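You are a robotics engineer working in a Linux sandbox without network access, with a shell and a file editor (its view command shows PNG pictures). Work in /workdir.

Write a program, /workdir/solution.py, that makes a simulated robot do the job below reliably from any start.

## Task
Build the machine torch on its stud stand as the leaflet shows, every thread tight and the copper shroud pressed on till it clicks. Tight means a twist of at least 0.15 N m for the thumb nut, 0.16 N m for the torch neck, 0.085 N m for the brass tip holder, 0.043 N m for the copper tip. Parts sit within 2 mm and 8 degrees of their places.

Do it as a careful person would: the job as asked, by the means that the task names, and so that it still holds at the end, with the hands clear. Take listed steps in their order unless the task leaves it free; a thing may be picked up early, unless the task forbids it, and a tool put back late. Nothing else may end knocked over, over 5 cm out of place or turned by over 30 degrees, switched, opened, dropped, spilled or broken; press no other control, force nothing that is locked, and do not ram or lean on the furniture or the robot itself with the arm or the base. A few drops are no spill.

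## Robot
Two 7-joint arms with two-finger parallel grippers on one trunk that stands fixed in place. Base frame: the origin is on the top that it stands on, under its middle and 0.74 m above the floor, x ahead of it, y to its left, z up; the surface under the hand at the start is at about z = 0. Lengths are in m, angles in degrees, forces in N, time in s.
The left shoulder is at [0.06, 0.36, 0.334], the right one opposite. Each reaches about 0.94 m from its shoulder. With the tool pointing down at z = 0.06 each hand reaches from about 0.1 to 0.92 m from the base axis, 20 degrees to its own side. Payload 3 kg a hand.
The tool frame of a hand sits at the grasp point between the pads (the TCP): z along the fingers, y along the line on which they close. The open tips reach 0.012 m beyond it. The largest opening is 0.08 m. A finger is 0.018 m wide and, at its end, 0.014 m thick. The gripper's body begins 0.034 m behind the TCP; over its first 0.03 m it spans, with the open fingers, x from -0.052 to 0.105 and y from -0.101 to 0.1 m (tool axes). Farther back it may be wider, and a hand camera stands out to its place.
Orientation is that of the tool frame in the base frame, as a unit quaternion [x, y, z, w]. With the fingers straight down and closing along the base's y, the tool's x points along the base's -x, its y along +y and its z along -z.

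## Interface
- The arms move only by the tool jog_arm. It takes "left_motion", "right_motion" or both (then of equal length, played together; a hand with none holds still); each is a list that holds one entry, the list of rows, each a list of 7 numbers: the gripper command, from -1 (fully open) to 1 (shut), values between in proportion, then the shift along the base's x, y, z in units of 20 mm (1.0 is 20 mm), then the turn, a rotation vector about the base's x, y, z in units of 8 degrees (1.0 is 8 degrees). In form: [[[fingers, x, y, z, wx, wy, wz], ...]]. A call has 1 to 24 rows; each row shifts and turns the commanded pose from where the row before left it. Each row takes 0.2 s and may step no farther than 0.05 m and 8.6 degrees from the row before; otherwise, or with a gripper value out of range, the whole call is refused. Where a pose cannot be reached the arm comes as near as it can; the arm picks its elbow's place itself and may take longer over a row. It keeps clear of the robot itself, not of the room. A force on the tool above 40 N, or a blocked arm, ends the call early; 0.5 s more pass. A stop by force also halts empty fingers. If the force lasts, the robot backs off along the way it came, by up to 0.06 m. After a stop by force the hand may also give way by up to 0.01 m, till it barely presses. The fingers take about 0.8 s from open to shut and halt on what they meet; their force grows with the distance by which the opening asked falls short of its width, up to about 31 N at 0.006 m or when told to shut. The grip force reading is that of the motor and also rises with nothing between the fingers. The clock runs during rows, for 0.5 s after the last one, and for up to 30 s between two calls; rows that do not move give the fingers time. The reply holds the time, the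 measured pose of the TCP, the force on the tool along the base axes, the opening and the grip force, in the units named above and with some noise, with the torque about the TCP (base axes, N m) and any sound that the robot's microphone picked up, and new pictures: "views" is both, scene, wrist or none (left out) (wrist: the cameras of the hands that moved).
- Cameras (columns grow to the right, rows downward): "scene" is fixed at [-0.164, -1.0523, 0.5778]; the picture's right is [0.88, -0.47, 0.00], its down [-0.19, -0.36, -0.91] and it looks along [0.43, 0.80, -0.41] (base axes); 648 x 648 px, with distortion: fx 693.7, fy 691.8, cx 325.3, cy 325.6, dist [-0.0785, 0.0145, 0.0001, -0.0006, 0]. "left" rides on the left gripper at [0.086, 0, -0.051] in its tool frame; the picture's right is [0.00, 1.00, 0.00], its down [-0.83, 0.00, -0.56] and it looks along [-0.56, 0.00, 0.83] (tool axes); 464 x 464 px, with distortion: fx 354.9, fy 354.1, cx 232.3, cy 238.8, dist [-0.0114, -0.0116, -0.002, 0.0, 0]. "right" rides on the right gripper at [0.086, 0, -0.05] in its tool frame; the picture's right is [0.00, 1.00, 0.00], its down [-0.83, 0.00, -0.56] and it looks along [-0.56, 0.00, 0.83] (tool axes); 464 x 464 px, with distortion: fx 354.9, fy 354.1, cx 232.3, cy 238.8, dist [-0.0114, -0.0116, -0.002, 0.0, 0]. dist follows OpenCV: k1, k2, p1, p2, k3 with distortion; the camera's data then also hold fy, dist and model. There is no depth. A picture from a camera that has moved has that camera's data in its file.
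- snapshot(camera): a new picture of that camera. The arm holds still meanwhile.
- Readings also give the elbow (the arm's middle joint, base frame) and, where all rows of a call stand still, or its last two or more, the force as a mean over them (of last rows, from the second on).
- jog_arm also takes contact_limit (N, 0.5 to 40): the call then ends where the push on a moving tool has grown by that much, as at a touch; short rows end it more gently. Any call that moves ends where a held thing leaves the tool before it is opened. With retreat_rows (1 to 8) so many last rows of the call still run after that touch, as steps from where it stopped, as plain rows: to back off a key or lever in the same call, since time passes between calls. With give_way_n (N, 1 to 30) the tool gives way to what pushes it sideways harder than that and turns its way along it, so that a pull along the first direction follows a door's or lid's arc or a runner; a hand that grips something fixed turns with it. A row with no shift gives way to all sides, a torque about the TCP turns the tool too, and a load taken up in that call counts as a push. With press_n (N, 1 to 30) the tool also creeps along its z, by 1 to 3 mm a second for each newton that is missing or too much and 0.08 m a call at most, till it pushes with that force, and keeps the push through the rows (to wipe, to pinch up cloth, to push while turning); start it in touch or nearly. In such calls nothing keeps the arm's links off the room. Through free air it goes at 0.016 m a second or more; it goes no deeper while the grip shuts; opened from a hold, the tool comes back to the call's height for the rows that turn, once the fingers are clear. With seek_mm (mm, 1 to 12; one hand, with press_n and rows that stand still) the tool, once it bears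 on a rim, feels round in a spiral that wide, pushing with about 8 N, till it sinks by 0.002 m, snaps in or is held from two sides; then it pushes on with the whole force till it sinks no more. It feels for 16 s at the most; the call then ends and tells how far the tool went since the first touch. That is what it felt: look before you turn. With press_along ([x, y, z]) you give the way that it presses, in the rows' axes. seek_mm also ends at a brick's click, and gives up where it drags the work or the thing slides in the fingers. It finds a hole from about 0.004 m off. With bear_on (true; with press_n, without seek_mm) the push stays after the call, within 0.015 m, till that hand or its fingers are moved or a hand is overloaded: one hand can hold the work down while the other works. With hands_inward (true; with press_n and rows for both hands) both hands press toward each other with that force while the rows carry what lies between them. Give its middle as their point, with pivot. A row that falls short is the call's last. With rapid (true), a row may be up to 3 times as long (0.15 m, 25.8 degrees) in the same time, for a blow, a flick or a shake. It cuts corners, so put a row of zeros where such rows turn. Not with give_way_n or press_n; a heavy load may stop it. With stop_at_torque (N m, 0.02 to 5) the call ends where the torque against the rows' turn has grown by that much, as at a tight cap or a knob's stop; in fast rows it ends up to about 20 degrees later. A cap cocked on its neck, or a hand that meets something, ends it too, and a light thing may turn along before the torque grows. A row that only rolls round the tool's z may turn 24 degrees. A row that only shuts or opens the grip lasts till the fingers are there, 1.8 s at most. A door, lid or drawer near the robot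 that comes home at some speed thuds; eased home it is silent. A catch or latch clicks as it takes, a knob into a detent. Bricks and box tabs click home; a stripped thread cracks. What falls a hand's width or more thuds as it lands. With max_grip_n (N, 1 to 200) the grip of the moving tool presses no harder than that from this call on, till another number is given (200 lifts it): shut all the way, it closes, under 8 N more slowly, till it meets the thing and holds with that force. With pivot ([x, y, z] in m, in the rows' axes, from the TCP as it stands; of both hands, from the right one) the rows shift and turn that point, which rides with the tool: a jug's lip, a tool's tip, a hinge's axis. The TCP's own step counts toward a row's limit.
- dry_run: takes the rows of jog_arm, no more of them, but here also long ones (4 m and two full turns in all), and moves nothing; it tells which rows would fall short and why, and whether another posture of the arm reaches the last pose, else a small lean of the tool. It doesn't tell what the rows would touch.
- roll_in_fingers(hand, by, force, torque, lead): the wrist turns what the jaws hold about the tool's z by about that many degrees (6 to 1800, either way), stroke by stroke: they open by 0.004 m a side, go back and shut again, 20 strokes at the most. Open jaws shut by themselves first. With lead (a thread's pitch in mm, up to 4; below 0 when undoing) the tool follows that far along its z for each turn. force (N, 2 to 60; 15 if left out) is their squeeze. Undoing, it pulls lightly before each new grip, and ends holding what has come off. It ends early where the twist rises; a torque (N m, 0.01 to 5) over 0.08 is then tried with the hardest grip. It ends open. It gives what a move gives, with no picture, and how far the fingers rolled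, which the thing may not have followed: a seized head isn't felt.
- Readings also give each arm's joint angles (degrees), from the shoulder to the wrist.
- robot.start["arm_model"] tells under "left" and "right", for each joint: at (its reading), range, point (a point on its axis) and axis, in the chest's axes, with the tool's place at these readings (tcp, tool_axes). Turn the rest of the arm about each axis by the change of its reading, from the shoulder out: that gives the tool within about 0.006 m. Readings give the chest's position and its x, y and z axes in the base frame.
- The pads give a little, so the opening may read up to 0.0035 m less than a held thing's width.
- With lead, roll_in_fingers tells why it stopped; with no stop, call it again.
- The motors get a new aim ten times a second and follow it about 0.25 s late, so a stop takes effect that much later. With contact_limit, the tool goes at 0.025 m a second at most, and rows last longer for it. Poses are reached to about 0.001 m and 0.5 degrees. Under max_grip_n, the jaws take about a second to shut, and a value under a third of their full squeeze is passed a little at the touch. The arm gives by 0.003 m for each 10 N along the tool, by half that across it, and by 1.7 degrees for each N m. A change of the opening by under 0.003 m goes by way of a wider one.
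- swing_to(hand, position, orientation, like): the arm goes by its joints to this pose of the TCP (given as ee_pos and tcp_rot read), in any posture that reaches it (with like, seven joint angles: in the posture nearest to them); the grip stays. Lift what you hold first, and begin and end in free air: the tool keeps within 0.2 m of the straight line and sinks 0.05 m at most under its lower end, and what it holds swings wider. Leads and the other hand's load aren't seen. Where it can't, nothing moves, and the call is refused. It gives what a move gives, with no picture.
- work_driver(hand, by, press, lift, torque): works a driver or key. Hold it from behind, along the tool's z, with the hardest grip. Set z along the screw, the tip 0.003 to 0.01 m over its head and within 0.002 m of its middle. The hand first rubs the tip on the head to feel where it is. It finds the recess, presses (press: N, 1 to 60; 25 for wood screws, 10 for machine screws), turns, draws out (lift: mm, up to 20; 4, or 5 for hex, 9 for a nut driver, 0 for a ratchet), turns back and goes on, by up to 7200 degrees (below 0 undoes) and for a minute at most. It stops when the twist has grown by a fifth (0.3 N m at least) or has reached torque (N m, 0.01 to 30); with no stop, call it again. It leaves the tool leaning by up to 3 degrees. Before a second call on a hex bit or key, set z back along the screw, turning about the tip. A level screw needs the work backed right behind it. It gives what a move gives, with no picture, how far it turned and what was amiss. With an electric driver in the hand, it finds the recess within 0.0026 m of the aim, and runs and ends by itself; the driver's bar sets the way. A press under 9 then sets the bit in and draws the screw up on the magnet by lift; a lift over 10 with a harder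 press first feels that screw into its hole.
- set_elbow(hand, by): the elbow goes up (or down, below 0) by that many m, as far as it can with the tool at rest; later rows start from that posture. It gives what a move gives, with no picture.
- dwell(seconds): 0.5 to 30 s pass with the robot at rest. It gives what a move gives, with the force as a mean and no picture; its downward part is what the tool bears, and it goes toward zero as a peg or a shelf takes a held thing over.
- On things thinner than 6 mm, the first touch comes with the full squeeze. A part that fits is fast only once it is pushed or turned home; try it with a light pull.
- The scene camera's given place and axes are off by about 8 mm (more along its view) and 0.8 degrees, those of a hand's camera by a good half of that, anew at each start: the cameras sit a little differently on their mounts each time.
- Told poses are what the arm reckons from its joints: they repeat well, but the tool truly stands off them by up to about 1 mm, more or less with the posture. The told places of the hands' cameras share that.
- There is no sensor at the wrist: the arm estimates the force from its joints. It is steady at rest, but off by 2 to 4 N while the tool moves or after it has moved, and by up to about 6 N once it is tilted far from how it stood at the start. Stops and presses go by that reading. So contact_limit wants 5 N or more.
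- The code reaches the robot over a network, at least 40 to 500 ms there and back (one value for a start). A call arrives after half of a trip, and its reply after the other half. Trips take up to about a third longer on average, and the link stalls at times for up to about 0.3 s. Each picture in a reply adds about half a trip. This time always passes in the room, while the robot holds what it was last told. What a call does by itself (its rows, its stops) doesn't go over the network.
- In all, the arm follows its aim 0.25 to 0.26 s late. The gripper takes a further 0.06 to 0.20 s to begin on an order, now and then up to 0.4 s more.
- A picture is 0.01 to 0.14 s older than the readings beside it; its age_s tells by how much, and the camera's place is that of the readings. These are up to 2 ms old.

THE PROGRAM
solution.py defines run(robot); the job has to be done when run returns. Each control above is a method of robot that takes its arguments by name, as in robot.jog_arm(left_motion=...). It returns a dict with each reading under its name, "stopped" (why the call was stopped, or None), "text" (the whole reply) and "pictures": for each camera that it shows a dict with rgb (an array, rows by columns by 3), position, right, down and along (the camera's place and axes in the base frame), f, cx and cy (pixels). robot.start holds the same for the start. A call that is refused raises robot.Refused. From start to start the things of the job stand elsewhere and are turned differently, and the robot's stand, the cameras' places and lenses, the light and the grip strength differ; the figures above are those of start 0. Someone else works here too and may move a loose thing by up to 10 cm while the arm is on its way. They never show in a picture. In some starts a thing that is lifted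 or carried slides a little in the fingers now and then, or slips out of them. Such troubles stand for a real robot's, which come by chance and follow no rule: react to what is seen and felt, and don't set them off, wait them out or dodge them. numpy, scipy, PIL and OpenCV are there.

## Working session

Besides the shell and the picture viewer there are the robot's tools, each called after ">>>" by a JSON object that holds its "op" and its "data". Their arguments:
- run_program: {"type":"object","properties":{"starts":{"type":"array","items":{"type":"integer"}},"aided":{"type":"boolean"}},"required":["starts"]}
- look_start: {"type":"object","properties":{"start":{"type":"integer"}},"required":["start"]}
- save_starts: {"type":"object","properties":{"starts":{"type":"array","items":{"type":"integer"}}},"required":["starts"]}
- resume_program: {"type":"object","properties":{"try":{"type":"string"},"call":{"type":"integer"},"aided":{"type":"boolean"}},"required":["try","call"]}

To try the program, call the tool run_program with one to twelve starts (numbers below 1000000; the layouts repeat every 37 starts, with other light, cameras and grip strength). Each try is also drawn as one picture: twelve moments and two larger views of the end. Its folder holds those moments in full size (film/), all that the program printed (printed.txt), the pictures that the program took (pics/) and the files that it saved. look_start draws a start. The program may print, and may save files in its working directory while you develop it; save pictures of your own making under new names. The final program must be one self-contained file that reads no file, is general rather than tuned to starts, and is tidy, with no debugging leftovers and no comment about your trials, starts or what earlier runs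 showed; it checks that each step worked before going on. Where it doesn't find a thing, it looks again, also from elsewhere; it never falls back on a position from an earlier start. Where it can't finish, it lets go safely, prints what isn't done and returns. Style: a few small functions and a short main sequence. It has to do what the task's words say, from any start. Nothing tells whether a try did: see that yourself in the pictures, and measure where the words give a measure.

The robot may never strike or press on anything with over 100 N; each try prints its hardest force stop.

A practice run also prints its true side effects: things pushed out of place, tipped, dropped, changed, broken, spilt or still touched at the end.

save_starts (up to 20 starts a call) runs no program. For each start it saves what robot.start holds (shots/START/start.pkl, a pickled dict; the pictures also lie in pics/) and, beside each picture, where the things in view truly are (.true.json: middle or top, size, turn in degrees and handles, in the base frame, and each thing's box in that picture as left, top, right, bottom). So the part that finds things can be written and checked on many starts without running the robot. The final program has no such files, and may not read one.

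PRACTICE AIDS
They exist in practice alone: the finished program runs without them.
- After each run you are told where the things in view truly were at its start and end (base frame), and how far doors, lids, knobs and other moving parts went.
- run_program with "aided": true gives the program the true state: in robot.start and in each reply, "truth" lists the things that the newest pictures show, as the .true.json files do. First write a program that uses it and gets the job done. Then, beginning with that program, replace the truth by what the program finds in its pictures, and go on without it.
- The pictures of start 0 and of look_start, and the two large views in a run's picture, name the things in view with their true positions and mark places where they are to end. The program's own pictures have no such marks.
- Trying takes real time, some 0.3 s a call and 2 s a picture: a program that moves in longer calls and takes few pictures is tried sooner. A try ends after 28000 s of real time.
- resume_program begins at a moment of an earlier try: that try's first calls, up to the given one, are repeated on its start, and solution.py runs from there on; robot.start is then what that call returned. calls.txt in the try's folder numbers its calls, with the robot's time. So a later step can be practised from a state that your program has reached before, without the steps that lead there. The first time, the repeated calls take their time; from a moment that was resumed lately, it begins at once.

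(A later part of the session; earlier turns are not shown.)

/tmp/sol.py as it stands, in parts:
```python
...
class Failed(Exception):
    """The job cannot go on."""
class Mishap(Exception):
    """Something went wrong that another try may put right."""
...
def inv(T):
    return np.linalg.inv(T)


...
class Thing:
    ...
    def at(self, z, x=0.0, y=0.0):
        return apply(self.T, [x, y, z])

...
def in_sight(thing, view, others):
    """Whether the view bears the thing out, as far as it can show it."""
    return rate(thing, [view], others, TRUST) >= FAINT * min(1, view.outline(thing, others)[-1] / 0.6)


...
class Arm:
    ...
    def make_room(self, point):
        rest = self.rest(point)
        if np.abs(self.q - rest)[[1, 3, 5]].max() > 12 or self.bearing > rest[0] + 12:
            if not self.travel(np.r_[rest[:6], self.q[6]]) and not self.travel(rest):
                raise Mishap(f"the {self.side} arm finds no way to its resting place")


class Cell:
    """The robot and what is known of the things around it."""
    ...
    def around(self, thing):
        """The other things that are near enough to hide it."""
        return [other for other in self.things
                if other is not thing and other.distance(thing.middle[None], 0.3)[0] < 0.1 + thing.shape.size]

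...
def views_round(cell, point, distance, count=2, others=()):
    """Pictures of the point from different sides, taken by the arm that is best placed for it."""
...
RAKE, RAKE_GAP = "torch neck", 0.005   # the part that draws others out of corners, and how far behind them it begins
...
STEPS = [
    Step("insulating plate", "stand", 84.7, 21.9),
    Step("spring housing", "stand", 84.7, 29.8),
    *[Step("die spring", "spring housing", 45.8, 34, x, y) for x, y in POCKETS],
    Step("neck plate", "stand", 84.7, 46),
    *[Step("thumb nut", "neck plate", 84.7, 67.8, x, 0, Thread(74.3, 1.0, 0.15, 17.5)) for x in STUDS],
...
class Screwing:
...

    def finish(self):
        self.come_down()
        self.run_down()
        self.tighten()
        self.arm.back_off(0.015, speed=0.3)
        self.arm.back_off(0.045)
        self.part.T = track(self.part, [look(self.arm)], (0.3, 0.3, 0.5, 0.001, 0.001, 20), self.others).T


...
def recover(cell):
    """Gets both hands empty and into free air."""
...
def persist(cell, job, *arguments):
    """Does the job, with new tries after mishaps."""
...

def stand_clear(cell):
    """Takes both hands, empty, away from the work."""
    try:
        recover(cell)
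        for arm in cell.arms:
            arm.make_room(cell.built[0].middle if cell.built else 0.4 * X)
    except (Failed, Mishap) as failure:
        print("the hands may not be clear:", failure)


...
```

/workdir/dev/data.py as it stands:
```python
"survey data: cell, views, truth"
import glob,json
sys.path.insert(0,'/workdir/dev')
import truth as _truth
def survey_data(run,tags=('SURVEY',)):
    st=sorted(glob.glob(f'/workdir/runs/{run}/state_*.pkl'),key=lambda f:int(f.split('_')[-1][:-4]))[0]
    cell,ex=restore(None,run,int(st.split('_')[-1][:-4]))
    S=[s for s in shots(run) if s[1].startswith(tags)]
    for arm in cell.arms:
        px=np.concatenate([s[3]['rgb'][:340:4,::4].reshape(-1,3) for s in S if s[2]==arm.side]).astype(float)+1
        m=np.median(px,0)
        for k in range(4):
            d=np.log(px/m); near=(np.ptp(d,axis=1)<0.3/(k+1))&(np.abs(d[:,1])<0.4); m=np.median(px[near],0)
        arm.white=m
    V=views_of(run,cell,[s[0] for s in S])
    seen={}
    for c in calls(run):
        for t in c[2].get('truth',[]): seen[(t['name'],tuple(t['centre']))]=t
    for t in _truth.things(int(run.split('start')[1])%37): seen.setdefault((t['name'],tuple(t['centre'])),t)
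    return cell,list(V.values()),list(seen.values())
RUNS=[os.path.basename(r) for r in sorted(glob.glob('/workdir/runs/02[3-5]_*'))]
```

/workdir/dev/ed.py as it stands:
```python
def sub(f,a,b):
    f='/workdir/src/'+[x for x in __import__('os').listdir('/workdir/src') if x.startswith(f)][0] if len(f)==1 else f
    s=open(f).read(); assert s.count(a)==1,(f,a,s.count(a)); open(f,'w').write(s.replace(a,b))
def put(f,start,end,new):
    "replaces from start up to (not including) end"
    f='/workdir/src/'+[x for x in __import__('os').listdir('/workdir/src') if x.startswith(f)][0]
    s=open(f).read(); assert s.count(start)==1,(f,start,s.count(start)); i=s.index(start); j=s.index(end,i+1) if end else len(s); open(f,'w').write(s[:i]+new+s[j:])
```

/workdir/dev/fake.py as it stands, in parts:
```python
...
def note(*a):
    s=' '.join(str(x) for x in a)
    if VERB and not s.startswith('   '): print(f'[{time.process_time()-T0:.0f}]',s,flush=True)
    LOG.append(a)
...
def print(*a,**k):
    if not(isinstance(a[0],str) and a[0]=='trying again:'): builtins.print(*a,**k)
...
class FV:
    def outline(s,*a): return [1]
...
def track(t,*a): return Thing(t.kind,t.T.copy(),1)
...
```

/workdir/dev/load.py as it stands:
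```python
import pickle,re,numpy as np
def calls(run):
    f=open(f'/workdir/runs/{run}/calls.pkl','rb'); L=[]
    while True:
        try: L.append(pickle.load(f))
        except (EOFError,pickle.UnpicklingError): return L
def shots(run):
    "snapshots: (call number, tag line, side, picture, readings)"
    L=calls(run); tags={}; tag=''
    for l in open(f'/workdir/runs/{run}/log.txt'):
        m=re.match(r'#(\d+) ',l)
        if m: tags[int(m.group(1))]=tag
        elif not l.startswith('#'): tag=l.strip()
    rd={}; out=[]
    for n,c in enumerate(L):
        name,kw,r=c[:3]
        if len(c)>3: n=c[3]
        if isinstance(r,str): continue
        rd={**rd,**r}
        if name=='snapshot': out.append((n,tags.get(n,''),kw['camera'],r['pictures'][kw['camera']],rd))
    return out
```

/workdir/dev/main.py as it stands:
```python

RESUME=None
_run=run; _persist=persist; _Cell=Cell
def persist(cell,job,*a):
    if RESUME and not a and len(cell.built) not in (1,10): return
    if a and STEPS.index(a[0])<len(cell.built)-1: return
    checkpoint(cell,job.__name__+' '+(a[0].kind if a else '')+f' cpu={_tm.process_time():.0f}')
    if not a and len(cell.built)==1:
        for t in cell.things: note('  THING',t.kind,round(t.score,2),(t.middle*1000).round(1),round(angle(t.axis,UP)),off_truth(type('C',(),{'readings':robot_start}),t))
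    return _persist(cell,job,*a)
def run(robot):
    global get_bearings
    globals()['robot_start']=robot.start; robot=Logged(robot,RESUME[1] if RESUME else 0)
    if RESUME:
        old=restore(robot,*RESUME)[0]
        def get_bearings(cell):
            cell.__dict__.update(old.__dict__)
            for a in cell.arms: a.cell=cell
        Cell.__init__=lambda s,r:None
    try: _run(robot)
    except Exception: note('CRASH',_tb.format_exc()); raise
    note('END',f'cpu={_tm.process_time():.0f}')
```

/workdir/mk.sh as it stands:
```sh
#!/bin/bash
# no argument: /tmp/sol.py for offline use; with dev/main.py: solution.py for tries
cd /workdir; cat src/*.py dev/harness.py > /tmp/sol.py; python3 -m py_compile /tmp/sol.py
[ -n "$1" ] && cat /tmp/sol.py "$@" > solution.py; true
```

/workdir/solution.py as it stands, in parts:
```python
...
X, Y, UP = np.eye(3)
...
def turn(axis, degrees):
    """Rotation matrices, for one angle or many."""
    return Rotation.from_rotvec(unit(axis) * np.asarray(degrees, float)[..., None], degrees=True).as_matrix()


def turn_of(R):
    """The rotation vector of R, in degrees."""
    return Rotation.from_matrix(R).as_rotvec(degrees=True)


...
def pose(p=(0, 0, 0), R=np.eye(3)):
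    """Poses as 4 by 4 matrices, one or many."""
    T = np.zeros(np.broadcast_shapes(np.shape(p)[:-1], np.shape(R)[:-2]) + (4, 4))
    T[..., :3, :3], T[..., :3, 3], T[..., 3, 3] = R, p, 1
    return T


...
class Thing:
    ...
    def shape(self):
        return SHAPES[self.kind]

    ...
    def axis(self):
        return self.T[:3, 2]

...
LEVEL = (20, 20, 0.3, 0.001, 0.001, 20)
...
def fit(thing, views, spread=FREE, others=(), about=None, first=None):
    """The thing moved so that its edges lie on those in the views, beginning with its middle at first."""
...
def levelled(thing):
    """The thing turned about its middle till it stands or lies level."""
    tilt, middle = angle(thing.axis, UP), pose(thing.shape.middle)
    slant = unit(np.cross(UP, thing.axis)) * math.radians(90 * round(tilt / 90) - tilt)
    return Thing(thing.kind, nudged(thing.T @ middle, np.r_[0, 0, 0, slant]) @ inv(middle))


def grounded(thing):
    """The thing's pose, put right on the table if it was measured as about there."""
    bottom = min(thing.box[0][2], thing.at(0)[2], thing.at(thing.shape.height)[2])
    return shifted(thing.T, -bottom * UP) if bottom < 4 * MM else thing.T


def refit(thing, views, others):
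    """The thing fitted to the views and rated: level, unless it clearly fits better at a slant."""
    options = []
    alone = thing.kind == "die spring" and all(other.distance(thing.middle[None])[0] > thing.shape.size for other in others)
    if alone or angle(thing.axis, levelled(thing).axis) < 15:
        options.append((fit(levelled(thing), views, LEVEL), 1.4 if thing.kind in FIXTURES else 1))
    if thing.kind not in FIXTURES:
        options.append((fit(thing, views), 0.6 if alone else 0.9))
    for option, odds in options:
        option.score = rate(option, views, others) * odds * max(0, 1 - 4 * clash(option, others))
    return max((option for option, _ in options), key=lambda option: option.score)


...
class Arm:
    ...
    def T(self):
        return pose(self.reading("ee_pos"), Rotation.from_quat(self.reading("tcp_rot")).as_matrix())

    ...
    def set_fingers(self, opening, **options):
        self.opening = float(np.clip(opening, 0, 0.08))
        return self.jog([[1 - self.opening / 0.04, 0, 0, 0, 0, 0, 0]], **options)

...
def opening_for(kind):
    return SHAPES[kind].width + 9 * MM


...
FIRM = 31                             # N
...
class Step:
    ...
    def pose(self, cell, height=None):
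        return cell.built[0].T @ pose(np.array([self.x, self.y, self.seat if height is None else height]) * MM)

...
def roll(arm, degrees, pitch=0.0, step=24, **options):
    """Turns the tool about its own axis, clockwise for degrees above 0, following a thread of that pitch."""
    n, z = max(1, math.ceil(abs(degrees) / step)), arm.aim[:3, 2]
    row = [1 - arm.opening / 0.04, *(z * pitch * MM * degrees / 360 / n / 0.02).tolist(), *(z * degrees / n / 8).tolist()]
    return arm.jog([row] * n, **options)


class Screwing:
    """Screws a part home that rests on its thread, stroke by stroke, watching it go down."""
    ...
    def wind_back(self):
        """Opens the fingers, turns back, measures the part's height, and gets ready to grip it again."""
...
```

```bash
cd /workdir; python3 - <<'E'
exec(open('dev/ed.py').read())
sub('c','''def grounded(thing):''','''def on_a_flat(thing):
    """The thing, rolled onto one of its flats if it is a hexagon that lies."""
    if not thing.shape.solids[0].hexagon or abs(thing.axis[2]) > 0.3:
        return thing
    return Thing(thing.kind, thing.T @ pose(R=turn(UP, math.degrees(math.atan2(-thing.T[2, 0], thing.T[2, 1])))))


def grounded(thing):''')
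sub('c','fit(levelled(thing), views, LEVEL)','fit(on_a_flat(levelled(thing)), views, LEVEL)')
sub('c','options.append((fit(thing, views), 0.6','options.append((on_a_flat(fit(thing, views)), 0.6')
E
cat > dev/e10.py <<'E'
exec_main=None
_tighten=Screwing.tighten
def tighten(self):
    _tighten(self); arm=self.arm; t=self.thread.tight
    def back():
        arm.set_fingers(opening_for(self.part.kind))
        roll(arm, 60 - (turn_of(arm.T[:3, :3] @ self.start[:3, :3].T) @ self.start[:3, 2] + 60) % 360)
    def hit(r): return r['stopped'].split('row ')[1].split()[0] if 'torque' in str(r['stopped']) else '-'
    free=[]
    for k in range(3):
        back(); free.append(hit(roll(arm,120,step=5,stop_at_torque=t+0.025)))
    out=[]
    for f in (1.5,2,2.5,3,4):
        self.wind_back(); arm.set_fingers(0,max_grip_n=FIRM)
        out.append((round(f*t,3),hit(roll(arm,90,step=5,stop_at_torque=f*t))))
    arm.set_fingers(opening_for(self.part.kind))
    print('LADDER',self.part.kind,'open hand',free,'gripped',out)
Screwing.tighten=tighten
E
./mk.sh dev/main.py dev/e10.py; sed -i "s/^RESUME=None/RESUME=('033_start245',508)/" solution.py; grep -n "^RESUME" solution.py
```

```text
2515:RESUME=('033_start245',508)
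```

>>> {"op": "resume_program", "data": {"try": "033_start245", "call": 508, "aided": true}}

```text
start 245: the program ran to its end; ended at 2464 s after 999 calls; force stops 0; side effects: none; picture: runs/034_start245/film.png
truly, at the start (base frame, m): insulating plate middle [0.263, 0.406, 0.023], turned -90.0 degrees; spring housing middle [0.358, 0.487, 0.028], turned -97.0 degrees; die spring middle [0.197, 0.346, 0.012], turned -78.0 degrees; die spring middle [0.419, 0.424, 0.024], turned 72.0 degrees; die spring middle [0.411, 0.509, 0.024], turned -161.0 degrees; die spring middle [0.279, 0.628, 0.012], turned -68.0 degrees; neck plate middle [0.216, 0.553, 0.026], turned -14.0 degrees; insulator ring middle [0.404, 0.253, 0.005], turned -162.0 degrees; gas diffuser middle [0.347, 0.177, 0.01], turned 62.0 degrees; torch neck middle [0.199, 0.252, 0.043], turned -121.0 degrees; brass tip holder middle [0.431, 0.294, 0.012], turned -159.0 degrees; copper tip middle [0.305, 0.011, 0.027], turned 3.0 degrees; copper shroud middle [0.354, 0.072, 0.041], turned 109.0 degrees; leaflet middle [0.596, 0.119, 0.133], turned -89.0 degrees; blue plate board middle [0.345, 0.459, 0.013], turned -90.0 degrees; blue neck board middle [0.291, -0.04, 0.011], turned -75.0 degrees
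truly, at the end (base frame, m): insulating plate middle [0.29, 0.221, 0.026], turned 91.0 degrees; spring housing middle [0.29, 0.22, 0.038], turned 90.0 degrees; die spring middle [0.452, 0.344, 0.024], turned 144.0 degrees; neck plate middle [0.29, 0.219, 0.065], turned -89.0 degrees; thumb nut middle [0.29, 0.268, 0.075], turned -98.0 degrees; brass tip holder middle [0.29, 0.219, 0.161], turned 96.0 degrees; rusty roll middle [0.415, -0.94, 0.023], turned -90.0 degrees; green roll board middle [0.34, -0.941, 0.013], turned -90.0 degrees; rusty roll middle [0.415, -1.015, 0.023], turned -90.0 degrees; leaflet middle [0.609, -1.18, 0.133], turned -90.0 degrees
LADDER thumb nut open hand ['-', '-', '-'] gripped [(0.225, '-'), (0.3, '-'), (0.375, '-'), (0.45, '-'), (0.6, '-')]
LADDER thumb nut open hand ['9', '-', '-'] gripped [(0.225, '5'), (0.3, '10'), (0.375, '17'), (0.45, '-'), (0.6, '-')]
LADDER torch neck open hand ['7', '7', '10'] gripped [(0.24, '2'), (0.32, '2'), (0.4, '3'), (0.48, '-'), (0.64, '-')]
LADDER brass tip holder open hand ['3', '-', '10'] gripped [(0.128, '2'), (0.17, '3'), (0.213, '10'), (0.255, '-'), (0.34, '-')]
LADDER copper tip open hand ['2', '24', '5'] gripped [(0.065, '2'), (0.086, '2'), (0.107, '3'), (0.129, '8'), (0.172, '3')]
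the torch is built
```

```bash
cd /workdir; tail -1 runs/034_start245/log.txt; grep "^#" runs/034_start245/log.txt | tail -1 | cut -c1-60; python3 - <<'E'
import sys; sys.path.insert(0,'/workdir/dev')
from load import *
for run in ('033_start245','034_start245'):
    prev=None
    for c in calls(run):
        if not isinstance(c[2],dict): continue
        s=[tuple(t['centre']) for t in c[2].get('truth',[]) if t['name']=='die spring']
        if len(s)>=4 and s!=prev and (prev is None or len(s)!=len(prev) or c[3]>440): 
            print(run,c[3],s); prev=s
E
```

```text
END cpu=161
#1505 t=2463.7 rt=2500 swing_to right[-50, 10, 0, 120, 0, 50
033_start245 0 [(0.197, 0.346, 0.012), (0.419, 0.424, 0.024), (0.411, 0.509, 0.024), (0.279, 0.628, 0.012)]
033_start245 441 [(0.277, 0.201, 0.046), (0.3, 0.238, 0.046), (0.277, 0.239, 0.046), (0.302, 0.202, 0.118)]
033_start245 442 [(0.277, 0.201, 0.046), (0.3, 0.238, 0.046), (0.277, 0.239, 0.046), (0.301, 0.202, 0.117)]
033_start245 443 [(0.277, 0.201, 0.046), (0.3, 0.238, 0.046), (0.277, 0.239, 0.046), (0.301, 0.201, 0.117)]
033_start245 445 [(0.277, 0.201, 0.046), (0.3, 0.238, 0.046), (0.277, 0.239, 0.046), (0.301, 0.202, 0.117)]
033_start245 448 [(0.277, 0.201, 0.046), (0.3, 0.238, 0.046), (0.277, 0.239, 0.046), (0.302, 0.201, 0.118)]
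033_start245 449 [(0.277, 0.201, 0.046), (0.3, 0.238, 0.046), (0.277, 0.239, 0.046), (0.301, 0.201, 0.065)]
033_start245 451 [(0.277, 0.201, 0.046), (0.3, 0.238, 0.046), (0.277, 0.239, 0.046), (0.301, 0.201, 0.061)]
033_start245 452 [(0.277, 0.201, 0.046), (0.3, 0.238, 0.046), (0.277, 0.239, 0.046), (0.301, 0.201, 0.051)]
033_start245 453 [(0.277, 0.201, 0.046), (0.3, 0.238, 0.046), (0.277, 0.239, 0.046), (0.302, 0.201, 0.046)]
033_start245 640 [(0.277, 0.201, 0.046), (0.3, 0.238, 0.046), (0.277, 0.239, 0.046), (0.301, 0.201, 0.046)]
034_start245 508 [(0.276, 0.207, 0.051), (0.452, 0.344, 0.024), (0.278, 0.239, 0.046), (0.301, 0.201, 0.046)]
034_start245 628 [(0.276, 0.206, 0.051), (0.452, 0.344, 0.024), (0.278, 0.239, 0.046), (0.301, 0.201, 0.046)]
034_start245 640 [(0.276, 0.206, 0.051), (0.452, 0.344, 0.024), (0.278, 0.239, 0.046), (0.3, 0.201, 0.046)]
034_start245 659 [(0.275, 0.206, 0.051), (0.452, 0.344, 0.024), (0.278, 0.239, 0.046), (0.3, 0.201, 0.046)]
```

```bash
cd /workdir; cat dev/load.py; cat > dev/twist.py <<'E'
import sys,glob,os,pickle; sys.path.insert(0,'/workdir/dev')
from load import *
from scipy.spatial.transform import Rotation as Ro
out={}
for run in sorted(glob.glob('/workdir/runs/03[0-4]_*')):
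    run=os.path.basename(run); C=[]
    for c in calls(run):
        if isinstance(c[2],dict): C.append((c[0],c[1],{k:v for k,v in c[2].items() if k not in('pictures','arm_model')},c[3]))
    out[run]=C
pickle.dump(out,open('/tmp/allcalls.pkl','wb'))
E
time python3 dev/twist.py; ls -la /tmp/allcalls.pkl
```

```text
import pickle,re,numpy as np
def calls(run):
    f=open(f'/workdir/runs/{run}/calls.pkl','rb'); L=[]
    while True:
        try: L.append(pickle.load(f))
        except (EOFError,pickle.UnpicklingError): return L
def shots(run):
    "snapshots: (call number, tag line, side, picture, readings)"
    L=calls(run); tags={}; tag=''
    for l in open(f'/workdir/runs/{run}/log.txt'):
        m=re.match(r'#(\d+) ',l)
        if m: tags[int(m.group(1))]=tag
        elif not l.startswith('#'): tag=l.strip()
    rd={}; out=[]
    for n,c in enumerate(L):
        name,kw,r=c[:3]
        if len(c)>3: n=c[3]
        if isinstance(r,str): continue
        rd={**rd,**r}
        if name=='snapshot': out.append((n,tags.get(n,''),kw['camera'],r['pictures'][kw['camera']],rd))
    return out
-rw-r--r-- 1 agent agent 235712845 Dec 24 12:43 /tmp/allcalls.pkl
real	0m39.759s
user	0m33.727s
sys	0m4.925s
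```

```bash
cd /workdir; cat > /tmp/tw.py <<'E'
import pickle,numpy as np
from scipy.spatial.transform import Rotation as Ro
A=pickle.load(open('/tmp/allcalls.pkl','rb'))
def side(c): return 'left' if 'left_motion' in c[1] else 'right'
def R(c,s): return Ro.from_quat(c[2][s+'_tcp_rot'])
rows=[]
for run,C in A.items():
    for i,c in enumerate(C[:-2]):
        if c[0]!='jog_arm': continue
        s=side(c); m=c[1][s+'_motion'][0]
        if abs(m[0][6])>0.5 and m[0][0]>0.99 and abs(m[0][4])<0.1 and abs(m[0][5])<0.1 and np.abs(m[0][1:3]).max()<0.01 and C[i+1][0]=='jog_arm' and side(C[i+1])==s:
            n=C[i+1]; g=c[2][s+'_finger_gap']*1000; N=c[2][s+'_grasp_force']
            kind='nut' if 19.5<g<22.5 else 'neck' if g>25 else 'holder' if g>11.5 else 'tip'
            typ='final' if len(m)==18 and 'stop_at_torque' not in c[1] else 'stop' if 'stop_at_torque' in c[1] else 'run'
            opened=n[1][s+'_motion'][0][0][0]<0.9
            dy=(R(n,s)*R(c,s).inv()).as_rotvec(degrees=True)[2]
            lag=(R(c,s)*R(C[i-1],s).inv()*Ro.from_rotvec(np.sum(m,0)[4:]*8,degrees=True).inv()).as_rotvec(degrees=True)[2]
            rows.append(dict(run=run,n=c[3],kind=kind,typ=typ,N=N,opened=opened,dy=dy,lag=lag,M=c[2][s+'_moment'][2],Mo=n[2][s+'_moment'][2],Mb=C[i-1][2].get(s+'_moment',[0]*3)[2],stop=c[2]['stopped'],press='press_n' in c[1]))
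pickle.dump(rows,open('/tmp/tw.pkl','wb'))
for kind in ('nut','neck','holder','tip'):
    for name,sel in (('free run',lambda r:r['typ']=='run' and not r['press']),('run press',lambda r:r['typ']=='run' and r['press']),('final weak',lambda r:r['typ']=='final' and r['N']<25.5),('final mid',lambda r:r['typ']=='final' and 25.5<=r['N']<29),('final strong',lambda r:r['typ']=='final' and r['N']>=29),('stop',lambda r:r['typ']=='stop' and r['stop'])):
        S=[r for r in rows if r['kind']==kind and sel(r) and (r['opened'] or r['typ']=='stop')]
        if S: print(kind,name,len(S),' '.join(f"{k}={np.mean([r[k] for r in S]):.3f}±{np.std([r[k] for r in S]):.3f}" for k in ('N','dy','lag','M','Mo','Mb')))
E
python3 /tmp/tw.py
```

```text
nut free run 998 N=12.732±0.971 dy=0.142±0.270 lag=-0.293±0.260 M=0.021±0.109 Mo=0.026±0.105 Mb=0.019±0.109
nut run press 8 N=12.300±0.676 dy=0.005±0.086 lag=0.002±0.094 M=0.036±0.109 Mo=0.022±0.074 Mb=-0.005±0.117
nut final weak 30 N=23.417±1.245 dy=-0.173±0.241 lag=0.165±0.231 M=0.096±0.129 Mo=0.021±0.106 Mb=0.032±0.130
nut final mid 21 N=27.124±1.052 dy=-0.259±0.293 lag=0.293±0.236 M=0.122±0.118 Mo=-0.005±0.121 Mb=-0.032±0.108
nut final strong 38 N=30.711±1.406 dy=-0.178±0.274 lag=0.285±0.251 M=0.119±0.129 Mo=0.013±0.098 Mb=-0.067±0.112
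nut stop 92 N=27.383±3.394 dy=-86.825±15.949 lag=105.997±19.205 M=-0.019±0.129 Mo=0.112±0.127 Mb=0.018±0.114
neck free run 274 N=12.876±1.063 dy=0.103±0.244 lag=0.363±14.186 M=0.053±0.122 Mo=0.036±0.113 Mb=0.026±0.118
neck final weak 11 N=23.682±1.079 dy=-0.559±0.221 lag=0.726±0.365 M=0.347±0.122 Mo=0.081±0.112 Mb=-0.049±0.128
neck final mid 13 N=27.300±0.984 dy=-0.424±0.345 lag=0.795±0.206 M=0.369±0.148 Mo=0.000±0.128 Mb=-0.147±0.112
neck final strong 18 N=30.644±1.476 dy=-0.362±0.300 lag=0.828±0.229 M=0.267±0.140 Mo=0.004±0.120 Mb=-0.171±0.100
neck stop 45 N=27.396±3.219 dy=-83.228±22.378 lag=115.420±8.273 M=-0.132±0.124 Mo=0.303±0.155 Mb=0.010±0.115
holder free run 279 N=13.478±1.183 dy=0.118±0.233 lag=-0.231±0.292 M=0.042±0.126 Mo=0.043±0.120 Mb=0.029±0.122
holder final weak 17 N=23.835±0.995 dy=-0.070±0.194 lag=0.034±0.145 M=0.057±0.126 Mo=0.008±0.120 Mb=0.046±0.145
holder final mid 12 N=27.267±0.857 dy=-0.183±0.236 lag=0.151±0.242 M=0.113±0.121 Mo=0.033±0.132 Mb=0.093±0.107
holder final strong 12 N=31.625±2.313 dy=0.039±0.192 lag=-0.016±0.202 M=0.063±0.187 Mo=0.020±0.144 Mb=0.017±0.192
holder stop 44 N=26.602±3.144 dy=-83.829±22.617 lag=102.817±24.462 M=0.061±0.154 Mo=0.080±0.144 Mb=0.015±0.143
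tip free run 270 N=16.173±3.117 dy=0.290±0.290 lag=-0.399±0.289 M=0.043±0.120 Mo=0.037±0.120 Mb=0.032±0.121
tip final weak 10 N=23.850±0.781 dy=-0.104±0.166 lag=0.108±0.227 M=0.098±0.099 Mo=0.083±0.126 Mb=0.072±0.133
tip final mid 16 N=27.375±1.138 dy=-0.043±0.141 lag=0.096±0.193 M=0.029±0.098 Mo=-0.014±0.102 Mb=0.044±0.095
tip final strong 13 N=31.069±1.428 dy=0.000±0.000 lag=0.047±0.208 M=0.084±0.119 Mo=0.014±0.113 Mb=0.039±0.122
tip stop 44 N=27.173±3.199 dy=-79.696±28.547 lag=106.881±14.697 M=0.060±0.114 Mo=0.076±0.108 Mb=0.024±0.116
```

```bash
cd /workdir; cat > /tmp/tw2.py <<'E'
import pickle,numpy as np,sys
A=pickle.load(open('/tmp/allcalls.pkl','rb')); rows=pickle.load(open('/tmp/tw.pkl','rb'))
NAME={'nut':'thumb nut','neck':'torch neck','holder':'brass tip holder','tip':'copper tip'}
def yaw(c,kind,p):
    T=[t for t in c[2].get('truth',[]) if t['name']==NAME[kind] and np.hypot(t['centre'][0]-p[0],t['centre'][1]-p[1])<0.01]
    return T[0]['yaw'] if T else None
for run in sys.argv[1:]:
    C=A[run]; idx={c[3]:i for i,c in enumerate(C)}; last=None; line=''
    for r in rows:
        if r['run']!=run: continue
        i=idx[r['n']]; s='left' if 'left_motion' in C[i][1] else 'right'; p=C[i][2][s+'_ee_pos']
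        a,b=yaw(C[i-1],r['kind'],p),yaw(C[i],r['kind'],p)
        key=(r['kind'],round(p[1],2))
        if key!=last: line+=f"\n{run} {r['kind']}: "; last=key
        d='?' if a is None or b is None else f"{(a-b+60)%360-60:.0f}"
        line+= d+' ' if r['typ']=='run' else f"[{r['typ'][0]}{r['N']:.0f}N {d}] "
    print(line)
E
python3 /tmp/tw2.py 034_start245 033_start223 033_start231 032_start180 032_start157; python3 - <<'E'
import pickle
A=pickle.load(open('/tmp/allcalls.pkl','rb'))
c=[c for c in A['034_start245'] if c[3]==628][0]
print([t for t in c[2]['truth'] if t['name']=='thumb nut'][:1])
E
```

```text
034_start245 nut: 241 240 240 240 240 240 240 240 240 32 4 [s23N 0] [f23N 0] [s23N 1] [s23N 0] [s24N 1] [s23N 1] [s23N 0] 
034_start245 nut: 240 240 239 240 240 240 240 240 240 29 8 [s23N 0] [f23N 0] [s23N 1] [s23N 0] [s23N 1] [s23N 0] [s23N 1] 
034_start245 neck: 241 240 239 240 121 0 0 [s23N 0] [f23N 0] [s23N 0] [s23N 0] [s23N 0] [s23N 0] [s23N 0] 
034_start245 holder: 243 233 235 240 136 2 1 [s23N 0] [f23N 3] [s23N 1] [s23N 0] [s24N 0] [s22N 1] [s23N 1] 
034_start245 tip: 240 241 241 241 118 0 0 [s23N 0] [f24N 0] [s23N 0] [s23N 0] [s23N -4] [s23N 4] [s23N -2] 

033_start223 nut: 226 239 240 241 239 239 240 239 239 45 7 3 [s30N 0] [f30N 2] 
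033_start223 nut: 240 238 236 230 239 240 240 240 240 45 6 [s29N 0] [f29N 5] 
033_start223 neck: 234 244 240 235 128 0 0 [s28N -4] [f29N 4] 
033_start223 holder: 234 247 231 220 151 4 3 [s31N 0] [f31N 7] 
033_start223 tip: 239 230 239 238 136 0 [s30N -4] [f31N 4] 

033_start231 nut: 239 240 240 240 240 240 241 240 240 32 6 [s24N 0] [f24N 0] 
033_start231 nut: 240 240 240 239 239 238 237 234 239 41 7 [s24N 0] [f24N 2] 
033_start231 neck: 241 240 240 240 120 0 0 [s24N 0] [f24N 0] 
033_start231 holder: 231 240 242 234 132 3 2 [s23N 3] [f24N 2] 
033_start231 tip: 241 241 240 240 120 0 0 0 [s24N 0] [f23N 1] 

032_start180 nut: 233 240 240 240 240 240 239 239 239 36 4 2 [s34N 1] [f34N 5] 
032_start180 nut: 234 240 240 240 240 240 239 240 240 30 5 3 [s34N -3] [f34N 13] 
032_start180 neck: 241 240 240 239 119 0 [s34N 0] [f34N 0] 
032_start180 holder: 248 229 240 242 128 2 1 [s34N 6] [f34N 4] 
032_start180 tip: 240 240 240 240 120 0 0 [s34N 0] [f34N 0] 

032_start157 nut: 241 240 240 241 240 240 240 240 239 34 7 2 [s20N 0] [f21N 1] 
032_start157 nut: 240 241 241 242 241 242 242 241 238 19 6 [s21N 1] [f21N 1] 
[{'name': 'thumb nut', 'centre': [0.29, 0.268, 0.075], 'size': [0.022, 0.022, 0.015], 'yaw': -91.0, 'tilt': 0, 'foot_top_z': [0.068, 0.083]}]
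```

```bash
cd /workdir; grep -l "pressed" runs/01*/log.txt; grep -A14 "CHECKPOINT shroud down" runs/019_start24/log.txt | cut -c1-230 | sed 's/jog_arm//; s/left_motion//'; cat > /tmp/tw3.py <<'E'
import pickle,numpy as np,sys
A=pickle.load(open('/tmp/allcalls.pkl','rb')); rows=pickle.load(open('/tmp/tw.pkl','rb'))
NAME={'nut':'thumb nut','neck':'torch neck','holder':'brass tip holder','tip':'copper tip'}
def yaw(c,kind,p):
    T=[t for t in c[2].get('truth',[]) if t['name']==NAME[kind] and np.hypot(t['centre'][0]-p[0],t['centre'][1]-p[1])<0.01]
    return T[0]['yaw'] if T else None
res={}
for run,C in A.items():
    if run.startswith('034'): continue
    idx={c[3]:i for i,c in enumerate(C)}; groups={}
    for r in rows:
        if r['run']!=run: continue
        i=idx[r['n']]; s='left' if 'left_motion' in C[i][1] else 'right'; p=C[i][2][s+'_ee_pos']
        groups.setdefault((r['kind'],round(p[1]/0.03)),[]).append((r,yaw(C[i-1],r['kind'],p),yaw(C[i],r['kind'],p),yaw(C[i+1],r['kind'],p)))
    for (kind,_),g in groups.items():
        if g[-1][0]['typ']!='final' or g[0][1] is None or g[-1][3] is None or len(g)<6: continue
        runs=[x for x in g if x[0]['typ']=='run']; firm=[x for x in g if x[0]['typ']!='run']
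        if firm[0][1] is None: continue
        w=lambda a:(a+60)%360-60
        res.setdefault(kind,[]).append((g[-1][0]['N'],w(g[0][1]-firm[0][1]),w(g[0][1]-g[-1][3]),runs[-1][0]['N']))
for kind,v in res.items():
    v=np.array(v)
    for lo,hi in ((20,24),(24,27),(27,30),(30,36)):
        s=v[(v[:,0]>=lo)&(v[:,0]<hi)]
        print(kind,lo,len(s),'light N',np.median(s[:,3]),'before firm',np.percentile(s[:,1],[10,50,90]).round(),'after',np.percentile(s[:,2],[10,50,90]).round(),'gain',np.percentile(s[:,2]-s[:,1],[10,50,90]).round())
E
python3 /tmp/tw3.py
```

```text
runs/019_start24/log.txt
CHECKPOINT shroud down 649
#650 t=1125.4 rt=71  {'': '1x[1.0, 0.0, 0.0, 0.0, 0.0, 0.0, 0.0]', 'max_grip_n': 200} p=[0.2898, 0.0193, 0.1693] F=[2.1, 0.7, -4.7] M=[0.06, 0.23, 0.02] g=0.0267 32.5N   
#651 t=1126.5 rt=76  {'': '1x[1.0, 0.0, 0.0, -0.075, 0.0, 0.0, 0.0]'} p=[0.29, 0.0193, 0.1693] F=[0.8, 0.8, 1.0] M=[0.2, 0.27, 0.01] g=0.0267 32.5N   

#652 t=1127.6 rt=81  {'': '1x[1.0, 0.0, 0.0, -0.075, 0.0, 0.0, 0.0]'} p=[0.29, 0.0192, 0.1693] F=[0.3, 3.1, 3.8] M=[0.09, 0.27, 0.03] g=0.0267 32.1N   

#653 t=1128.7 rt=86  {'': '1x[1.0, 0.0, 0.0, -0.075, 0.0, 0.0, 0.0]'} p=[0.2902, 0.0192, 0.1693] F=[0.0, 3.7, 9.6] M=[0.21, 0.39, -0.01] g=0.0267 33.2N   

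#654 t=1129.8 rt=92  {'': '1x[1.0, 0.0, 0.0, -0.075, 0.0, 0.0, 0.0]'} p=[0.2904, 0.0193, 0.1697] F=[-1.5, 5.0, 12.4] M=[0.2, 0.31, 0.01] g=0.0267 33.0N   

#655 t=1130.8 rt=97  {'': '1x[1.0, 0.0, 0.0, -0.075, 0.0, 0.0, 0.0]'} p=[0.2906, 0.0192, 0.1697] F=[-2.7, 5.7, 17.4] M=[0.33, 0.34, 0.01] g=0.0267 32.2N   

#656 t=1131.9 rt=103  {'': '1x[1.0, 0.0, 0.0, -0.075, 0.0, 0.0, 0.0]'} p=[0.2907, 0.0192, 0.1696] F=[-2.8, 6.8, 19.7] M=[0.31, 0.36, 0.06] g=0.0267 32.7N   

#657 t=1133.0 rt=108  {'': '1x[1.0, 0.0, 0.0, -0.075, 0.0, 0.0, 0.0]'} p=[0.2908, 0.019, 0.1694] F=[-2.7, 7.8, 25.9] M=[0.35, 0.47, 0.08] g=0.0267 32.5N   
nut 20 18 light N 13.3 before firm [28. 34. 39.] after [31. 36. 40.] gain [1. 1. 4.]
nut 24 19 light N 13.3 before firm [30. 37. 41.] after [34. 39. 41.] gain [1. 2. 5.]
nut 27 26 light N 12.75 before firm [28. 34. 40.] after [36. 39. 44.] gain [1. 4. 9.]
nut 30 24 light N 13.0 before firm [26. 32. 40.] after [35. 40. 44.] gain [ 2.  7. 11.]
neck 20 5 light N 13.1 before firm [0. 0. 1.] after [0. 0. 1.] gain [0. 0. 0.]
neck 24 11 light N 12.9 before firm [0. 0. 0.] after [0. 0. 0.] gain [0. 0. 0.]
neck 27 15 light N 13.2 before firm [0. 0. 1.] after [0. 0. 1.] gain [0. 0. 0.]
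neck 30 10 light N 12.55 before firm [-0.  0.  0.] after [-0.  0.  0.] gain [0. 0. 0.]
holder 20 7 light N 12.6 before firm [ 6. 10. 12.] after [13. 14. 17.] gain [3. 5. 7.]
holder 24 14 light N 13.05 before firm [ 3.  8. 13.] after [10. 15. 18.] gain [4. 6. 7.]
holder 27 9 light N 14.9 before firm [ 3.  9. 11.] after [10. 15. 17.] gain [6. 6. 8.]
holder 30 9 light N 14.7 before firm [ 9.  9. 11.] after [16. 17. 19.] gain [ 7.  7. 10.]
tip 20 4 light N 13.75 before firm [-1.  0.  1.] after [-1.  1.  2.] gain [0. 1. 1.]
tip 24 12 light N 14.100000000000001 before firm [0. 0. 1.] after [1. 1. 1.] gain [0. 1. 1.]
tip 27 12 light N 14.350000000000001 before firm [-1.  0.  1.] after [0. 1. 1.] gain [0. 0. 1.]
tip 30 10 light N 14.45 before firm [0. 0. 1.] after [0. 1. 1.] gain [0. 1. 1.]
```

```bash
cd /workdir; grep -A22 "CHECKPOINT shroud down" runs/019_start24/log.txt | tail -8 | cut -c1-200 | sed 's/jog_arm//; s/left_motion//' | grep -v '^$'; python3 - <<'E'
import pickle,numpy as np
A=pickle.load(open('/tmp/allcalls.pkl','rb'))
for run,C in A.items():
    for i,c in enumerate(C):
        if c[0]!='jog_arm': continue
        s='left' if 'left_motion' in c[1] else 'right'
        F=np.array(c[2][s+'_wrist_force']); N=c[2][s+'_grasp_force']
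        if N>10 and F[2]>0.8*N and c[2][s+'_finger_gap']>0.004: print(run,c[3],F,N,c[2][s+'_finger_gap'],c[2][s+'_ee_pos'][2],{k:v for k,v in c[1].items() if 'motion' not in k},str(c[2]['stopped'])[:50])
E
grep -h "limit at 40" runs/033_start249/log.txt | cut -c1-330 | head -3
```

```text
#658 t=1134.1 rt=114  {'': '1x[1.0, 0.0, 0.0, -0.075, 0.0, 0.0, 0.0]'} p=[0.2909, 0.0189, 0.1693] F=[-1.9, 9.6, 27.2] M=[0.32, 0.35, 0.05] g=0.0267 32.3N   
ht_grasp_force: 0.1
right_joint angles: [-121.8, -0.1, -8.3, 120.2, 0.0, 59.8, -45.3]
right_elbow: [0.007, -0.4229, 0.6498]
left joints allow a turn about the tool's z of: [310.0, -20.0]
chest position: [-0.0002, -0.0001, 0.3339]
chest axes: [[1.0, 0.0, 0.0003], [0.0, 1.0, 0.0], [-0.0003, 0.0, 1.0]]
#365 t=708.9 rt=1234 jog_arm {'right_motion': '2x[1, 0, 0, 0, 0, 0, 0]', 'press_n': 8, 'seek_mm': 3, 'press_along': [0, 0, -1]} p=[0.2404, -0.0447, 0.0345] F=[-0.2, -0.3, 0.4] M=[0.03, -0.13, 0.03] g=0.0493 30.3N STOP 2 (right hand): the force on the tool passed its limit at 40 N (the readings are from after the stop) {'the righ
#386 t=749.1 rt=1291 jog_arm {'right_motion': '2x[1, 0, 0, 0, 0, 0, 0]', 'press_n': 8, 'seek_mm': 3, 'press_along': [0, 0, -1]} p=[0.2399, -0.0446, 0.0344] F=[0.8, -0.4, -1.6] M=[0.02, -0.06, 0.01] g=0.0493 30.7N STOP 2 (right hand): the force on the tool passed its limit at 40 N (the readings are from after the stop) {'the righ
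#411 t=798.0 rt=1360 jog_arm {'right_motion': '2x[1, 0, 0, 0, 0, 0, 0]', 'press_n': 8, 'seek_mm': 3, 'press_along': [0, 0, -1]} p=[0.2398, -0.0447, 0.0346] F=[0.1, 0.4, 0.2] M=[-0.04, -0.09, -0.03] g=0.0493 30.6N STOP 2 (right hand): the force on the tool passed its limit at 40 N (the readings are from after the stop) {'the righ
```

```bash
cd /workdir; python3 - <<'E'
import sys; sys.path.insert(0,'/workdir/dev')
from load import *
for run in ('011_start24','013_start24'):
    L=calls(run)
    for i,c in enumerate(L):
        if c[0]=='roll_in_fingers':
            print(run,c[1]); print([l for l in c[2]['text'].split('\n') if not l.startswith(('left_','right_','chest'))]); print(c[2]['stopped'], [(t['centre'],t['yaw']) for t in c[2].get('truth',[]) if t['name']=='thumb nut'])
            print([ [(t['centre'][2],t['yaw']) for t in d[2].get('truth',[]) if t['name']=='thumb nut'] for d in L[i-3:i+3] if isinstance(d[2],dict)])
E
grep -v "^#" runs/013_start24/log.txt | grep -v "^   turned" | cut -c1-140 | head -60
```

```text
011_start24 {'hand': 'left', 'by': 720, 'force': 15, 'torque': 0.17, 'lead': 1.0}
['time_s: 576.4', 'fingers rolled: 720.0', 'strokes: 5']
None []
[[], [], [], [], [], []]
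011_start24 {'hand': 'left', 'by': 720, 'force': 15, 'torque': 0.17, 'lead': 1.0}
['time_s: 626.0', 'fingers rolled: 720.0', 'strokes: 5']
None []
[[], [], [], [], []]
013_start24 {'hand': 'left', 'by': 1800, 'force': 15, 'torque': 0.18, 'lead': 1.0}
['time_s: 654.7', 'fingers rolled: 1040.0', 'strokes: 7']
None []
[[], [], [], [], [], []]
   MZ [-0.0442  0.0383 -0.1317] [0.0421 0.054  0.0172]
CHECKPOINT tight 354
   MZ [ 0.0867  0.0883 -0.055 ] [0.0876 0.0261 0.0132]
   MZ [ 0.1092  0.09   -0.0517] [0.0236 0.0231 0.0134]
   MZ [-0.0675  0.04   -0.1212] [0.0192 0.0384 0.006 ]
   MZ [-0.1238 -0.215  -0.075 ] [0.0245 0.0409 0.0071]
   MZ [-0.0163 -0.085  -0.105 ] [0.0291 0.0312 0.0087]
   MZ [-0.0325  0.0713 -0.0863] [0.0315 0.0701 0.0149]
   MZ [ 0.155  -0.05   -0.0975] [0.02   0.0328 0.012 ]
   MZ [ 0.06   -0.0312 -0.0362] [0.0212 0.0209 0.0099]
```

```bash
cd /workdir; python3 - <<'E'
exec(open('dev/ed.py').read())
put('h','    def tighten(self):','    def finish(self):','''    def tighten(self):
        """Turns on with a firm grip, on till the fingers slip, until the twist has been over the least in two strokes."""
        arm, felt = self.arm, 0
        for _ in range(7):
            arm.set_fingers(0, max_grip_n=FIRM)
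            reply = roll(arm, 120, step=5, stop_at_torque=self.thread.tight + 0.025)
            note('   twist', reply["stopped"], reply[arm.side + "_moment"])
            if "torque" in str(reply["stopped"]):
                roll(arm, 90, step=5)
                felt += 1
            if felt == 2:
                arm.set_fingers(opening_for(self.part.kind))
                return
            self.wind_back()
        raise Mishap(f"the {self.part.kind} does not get tight")

''')
put('h','def stand_clear(cell):',None,'''def look_over(cell):
    """Takes the hands away, and sees from there that the parts that show are still in their places."""
    for view in views_round(cell, cell.built[0].at(0.09), 0.33, 1):
        for part in cell.built:
            others = cell.around(part)
            if view.outline(part, others)[-1] > 0.4:
                if not in_sight(track(part, [view], (1.5, 1.5, 1.5, 0.001, 0.001, 1), others), view, others):
                    raise Failed(f"the {part.kind} no longer shows in its place")


def give_up(cell, failure):
    """Tells what is not done, and takes both hands, empty, away from the work."""
    print("stopped:", failure)
    for step in STEPS[max(0, len(cell.built) - 1):]:
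        print("not done:", step.kind)
    try:
        recover(cell)
        for arm in cell.arms:
            arm.make_room(cell.built[0].middle if cell.built else 0.4 * X)
    except (Mishap, cell.robot.Refused) as mishap:
        print("the hands may not be clear:", mishap)


def run(robot):
    cell = Cell(robot)
    try:
        persist(cell, get_bearings)
        for step in STEPS:
            if step is STEPS[0] or step.kind == RAKE:
                persist(cell, clear_the_stand)
            persist(cell, mount, step)
            print("done:", step.kind)
        persist(cell, look_over)
        print("the torch is built")
    except Failed as failure:
        give_up(cell, failure)
''')
E
./mk.sh; cat dev/off.py; cat dev/fake.py
```

```text
"offline access to solution.py and saved states"
import sys,runpy,pickle,time,os; sys.path.insert(0,'/workdir/dev')
from load import *
__name__='<run_path>'
import types; sys.modules['<run_path>']=types.ModuleType('x')
_s=os.environ.get('SOL','/tmp/sol.py'); exec(compile(open(_s).read(),_s,'exec'))
exec(open('/workdir/dev/viz.py').read())
note=print
def views_of(run,cell,ns=None):
    out={}
    for n,tag,side,p,rd in shots(run):
        if ns is None or n in ns:
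            cell.readings.update(rd); arm=[a for a in cell.arms if a.side==side][0]
            cell.call=lambda *a,**k:{'pictures':{side:p}}
            out[n]=look(arm); out[n].tool=arm.T; out[n].gap=arm.gap
    del cell.call
    return out
exec(open('/workdir/dev/off.py').read()); exec(open('/workdir/dev/data.py').read())
import traceback
VERB=os.environ.get('V')
LOG=[]
def note(*a):
    s=' '.join(str(x) for x in a)
    if VERB and not s.startswith('   '): print(f'[{time.process_time()-T0:.0f}]',s,flush=True)
    LOG.append(a)
import builtins
def print(*a,**k):
    if not(isinstance(a[0],str) and a[0]=='trying again:'): builtins.print(*a,**k)
class FakeRobot:
    class Refused(Exception): pass
    def __init__(s,cell): s.cell=cell; s.width=0; s.n=0; s.swings=0
    def out(s,arm,q,gap=None):
        T=arm.chain.forward(q)[0][0]; r={arm.side+'_joint angles':q,arm.side+'_ee_pos':T[:3,3],arm.side+'_tcp_rot':Rotation.from_matrix(T[:3,:3]).as_quat(),'stopped':None,'text':'',arm.side+'_moment':[0,0,0]}
        if gap is not None: r[arm.side+'_finger_gap']=gap
        s.n+=1; return r
    def swing_to(s,hand,position,like,orientation):
        s.swings+=1; return s.out([a for a in s.cell.arms if a.side==hand][0],np.array(like))
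    def jog_arm(s,left_motion=None,right_motion=None,**o):
        arm=s.cell.arms[left_motion is None]; T=arm.aim; q=arm.q
        for r in (left_motion or right_motion)[0]:
            T=nudged(T,np.r_[np.array(r[1:4])*0.02,np.radians(np.array(r[4:])*8)])
            Q,ok=arm.chain.solve(T[None],q[None],5); q=Q[0]
        if not ok[0]: note('SHORT',arm.side,q.round(),sys._getframe(3).f_code.co_name,sys._getframe(4).f_code.co_name)
        g=arm.robot_gap(q)[0]
        if g<0.011 and sys._getframe(4).f_code.co_name not in('home_in','grip','let_go') and not all(a.T[2,3]>0.1 and np.linalg.norm(a.T[:3,3]-a.other.T[:3,3])<0.15 for a in s.cell.arms): note('GUARD',round(g*1000),sys._getframe(4).f_code.co_name)
        return {**s.out(arm,q,max(0.04*(1-r[0]),s.width if r[0]>0.99 else 0)),'heard':'snap','text':'' if ok[0] else 'out of reach'}
class FV:
    def outline(s,*a): return [1]
def look(arm): return FV()
def refresh(*a): pass
def track(t,*a): return Thing(t.kind,t.T.copy(),1)
fit=track
def rate(*a): return 1
def off_truth(*a): return ''
def check_placed(*a): pass
_grip=grip
def grip(arm,thing,width): arm.cell.robot.width=width; _grip(arm,thing,width)
def lower(arm,seat,entry): arm.slide(seat@inv(arm.load.T)); return True
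def sink(arm,seat,force): arm.slide(seat@inv(arm.load.T))
def _rd(s): s.heights=[0.003]
Screwing.run_down=_rd; Screwing.tighten=lambda s:None
def survey(*a): return []
def right_way_round(t,*a,**k): return t
_stroke=stroke
def stroke(arm,thing,tool,shift):
    _stroke(arm,thing,tool,shift); mode=os.environ.get('TOPPLE')
    if mode and thing.shape.height>1.5*thing.shape.width and abs(thing.axis[2])>0.9:
        w=unit(shift*[1,1,0]); ax=w if mode=='r' else np.cross(UP,w)
        m=thing.middle*[1,1,0]+w*0.008+UP*thing.shape.width/2
        thing.T=frame(m-ax*thing.shape.height/2,ax,UP); note('RAKE','toppled',thing.middle.round(3),round(float(arm.cell.elbow_room(thing.middle)),3))
def load_layout(st):
    run=[r for r in RUNS if r.endswith('start'+st)][0]
    n=sorted(int(f.split('_')[-1][:-4]) for f in glob.glob(f'/workdir/runs/{run}/state_*.pkl'))[0]
    old,_=restore(None,run,n); R=type('R',(),{'start':old.readings}); cell=Cell(R); cell.robot=FakeRobot(cell)
    K,TR=pickle.load(open(f'/workdir/known_fake/{st}.pkl','rb')); cell.things=[Thing(*k) for k in K]
    for t in cell.things:
        if 'holder' in t.kind: t.T=t.T@pose(R=turn(UP,30))
    FIX={'9':('thumb nut',0,[0.35,-0.246,0]),'11':('thumb nut',1,[0.407,-0.267,0]),'19':('thumb nut',1,[0.464,-0.204,0]),'15':('insulator ring',None,[0.184,-0.554,0]),'23':('die spring',3,None)}
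    if st in FIX:
        k,i,p=FIX[st]
        if i is not None: t=[t for t in cell.things if t.kind==k][i]; cell.things.remove(t)
        cell.things.append(Thing(k,pose(p if p else t.middle*[1,1,0]+[0,0,0.012]),0.5))
    if st=='23': cell.things.append(Thing('plate board',pose([0.345,0.46,0],turn(UP,-90))))
    if st=='34': t=[t for t in cell.things if t.kind=='thumb nut'][1]; t.T=pose([0.408,-0.009,0.0])
    cell.built=[t for t in cell.things if t.kind=='stand']
    return cell
if __name__!='x' and not os.environ.get('NORUN'):
  for st in sys.argv[1].split(','):
    cell=load_layout(st); T0=time.process_time(); LOG.clear(); res='ok'
    import builtins
    try:
        for step in STEPS:
            if step is STEPS[0] or step.kind==RAKE: persist(cell,clear_the_stand)
            persist(cell,mount,step)
    except Failed as e: res=f'FAILED {step.kind if len(cell.built)>1 else ""} {e}'
    except Exception: traceback.print_exc(); res='CRASH'
    ev=[]
    for a in LOG:
        if a[0]=='PICK' and (a[3]>7 or a[4]): ev.append(f'{a[1].split()[-1]}:{a[3]}/p{a[4]:.0f}/t{a[6]}')
        elif a[0] in('ASIDE',): ev.append('ASIDE-'+a[1].split()[-1])
        elif a[0]=='MISHAP' and str(a[1]) not in ev: ev.append(str(a[1]))
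        elif a[0]=='RAKE': ev.append(' '.join(map(str,a)))
        elif a[0]=='HANDOVER': ev.append('HO')
        elif a[0] in('SHORT','GUARD'): ev.append(' '.join(map(str,a)))
    print(st,res,f'{time.process_time()-T0:.0f}s calls {cell.robot.n} swings {cell.robot.swings}',' '.join(ev),flush=True)
```

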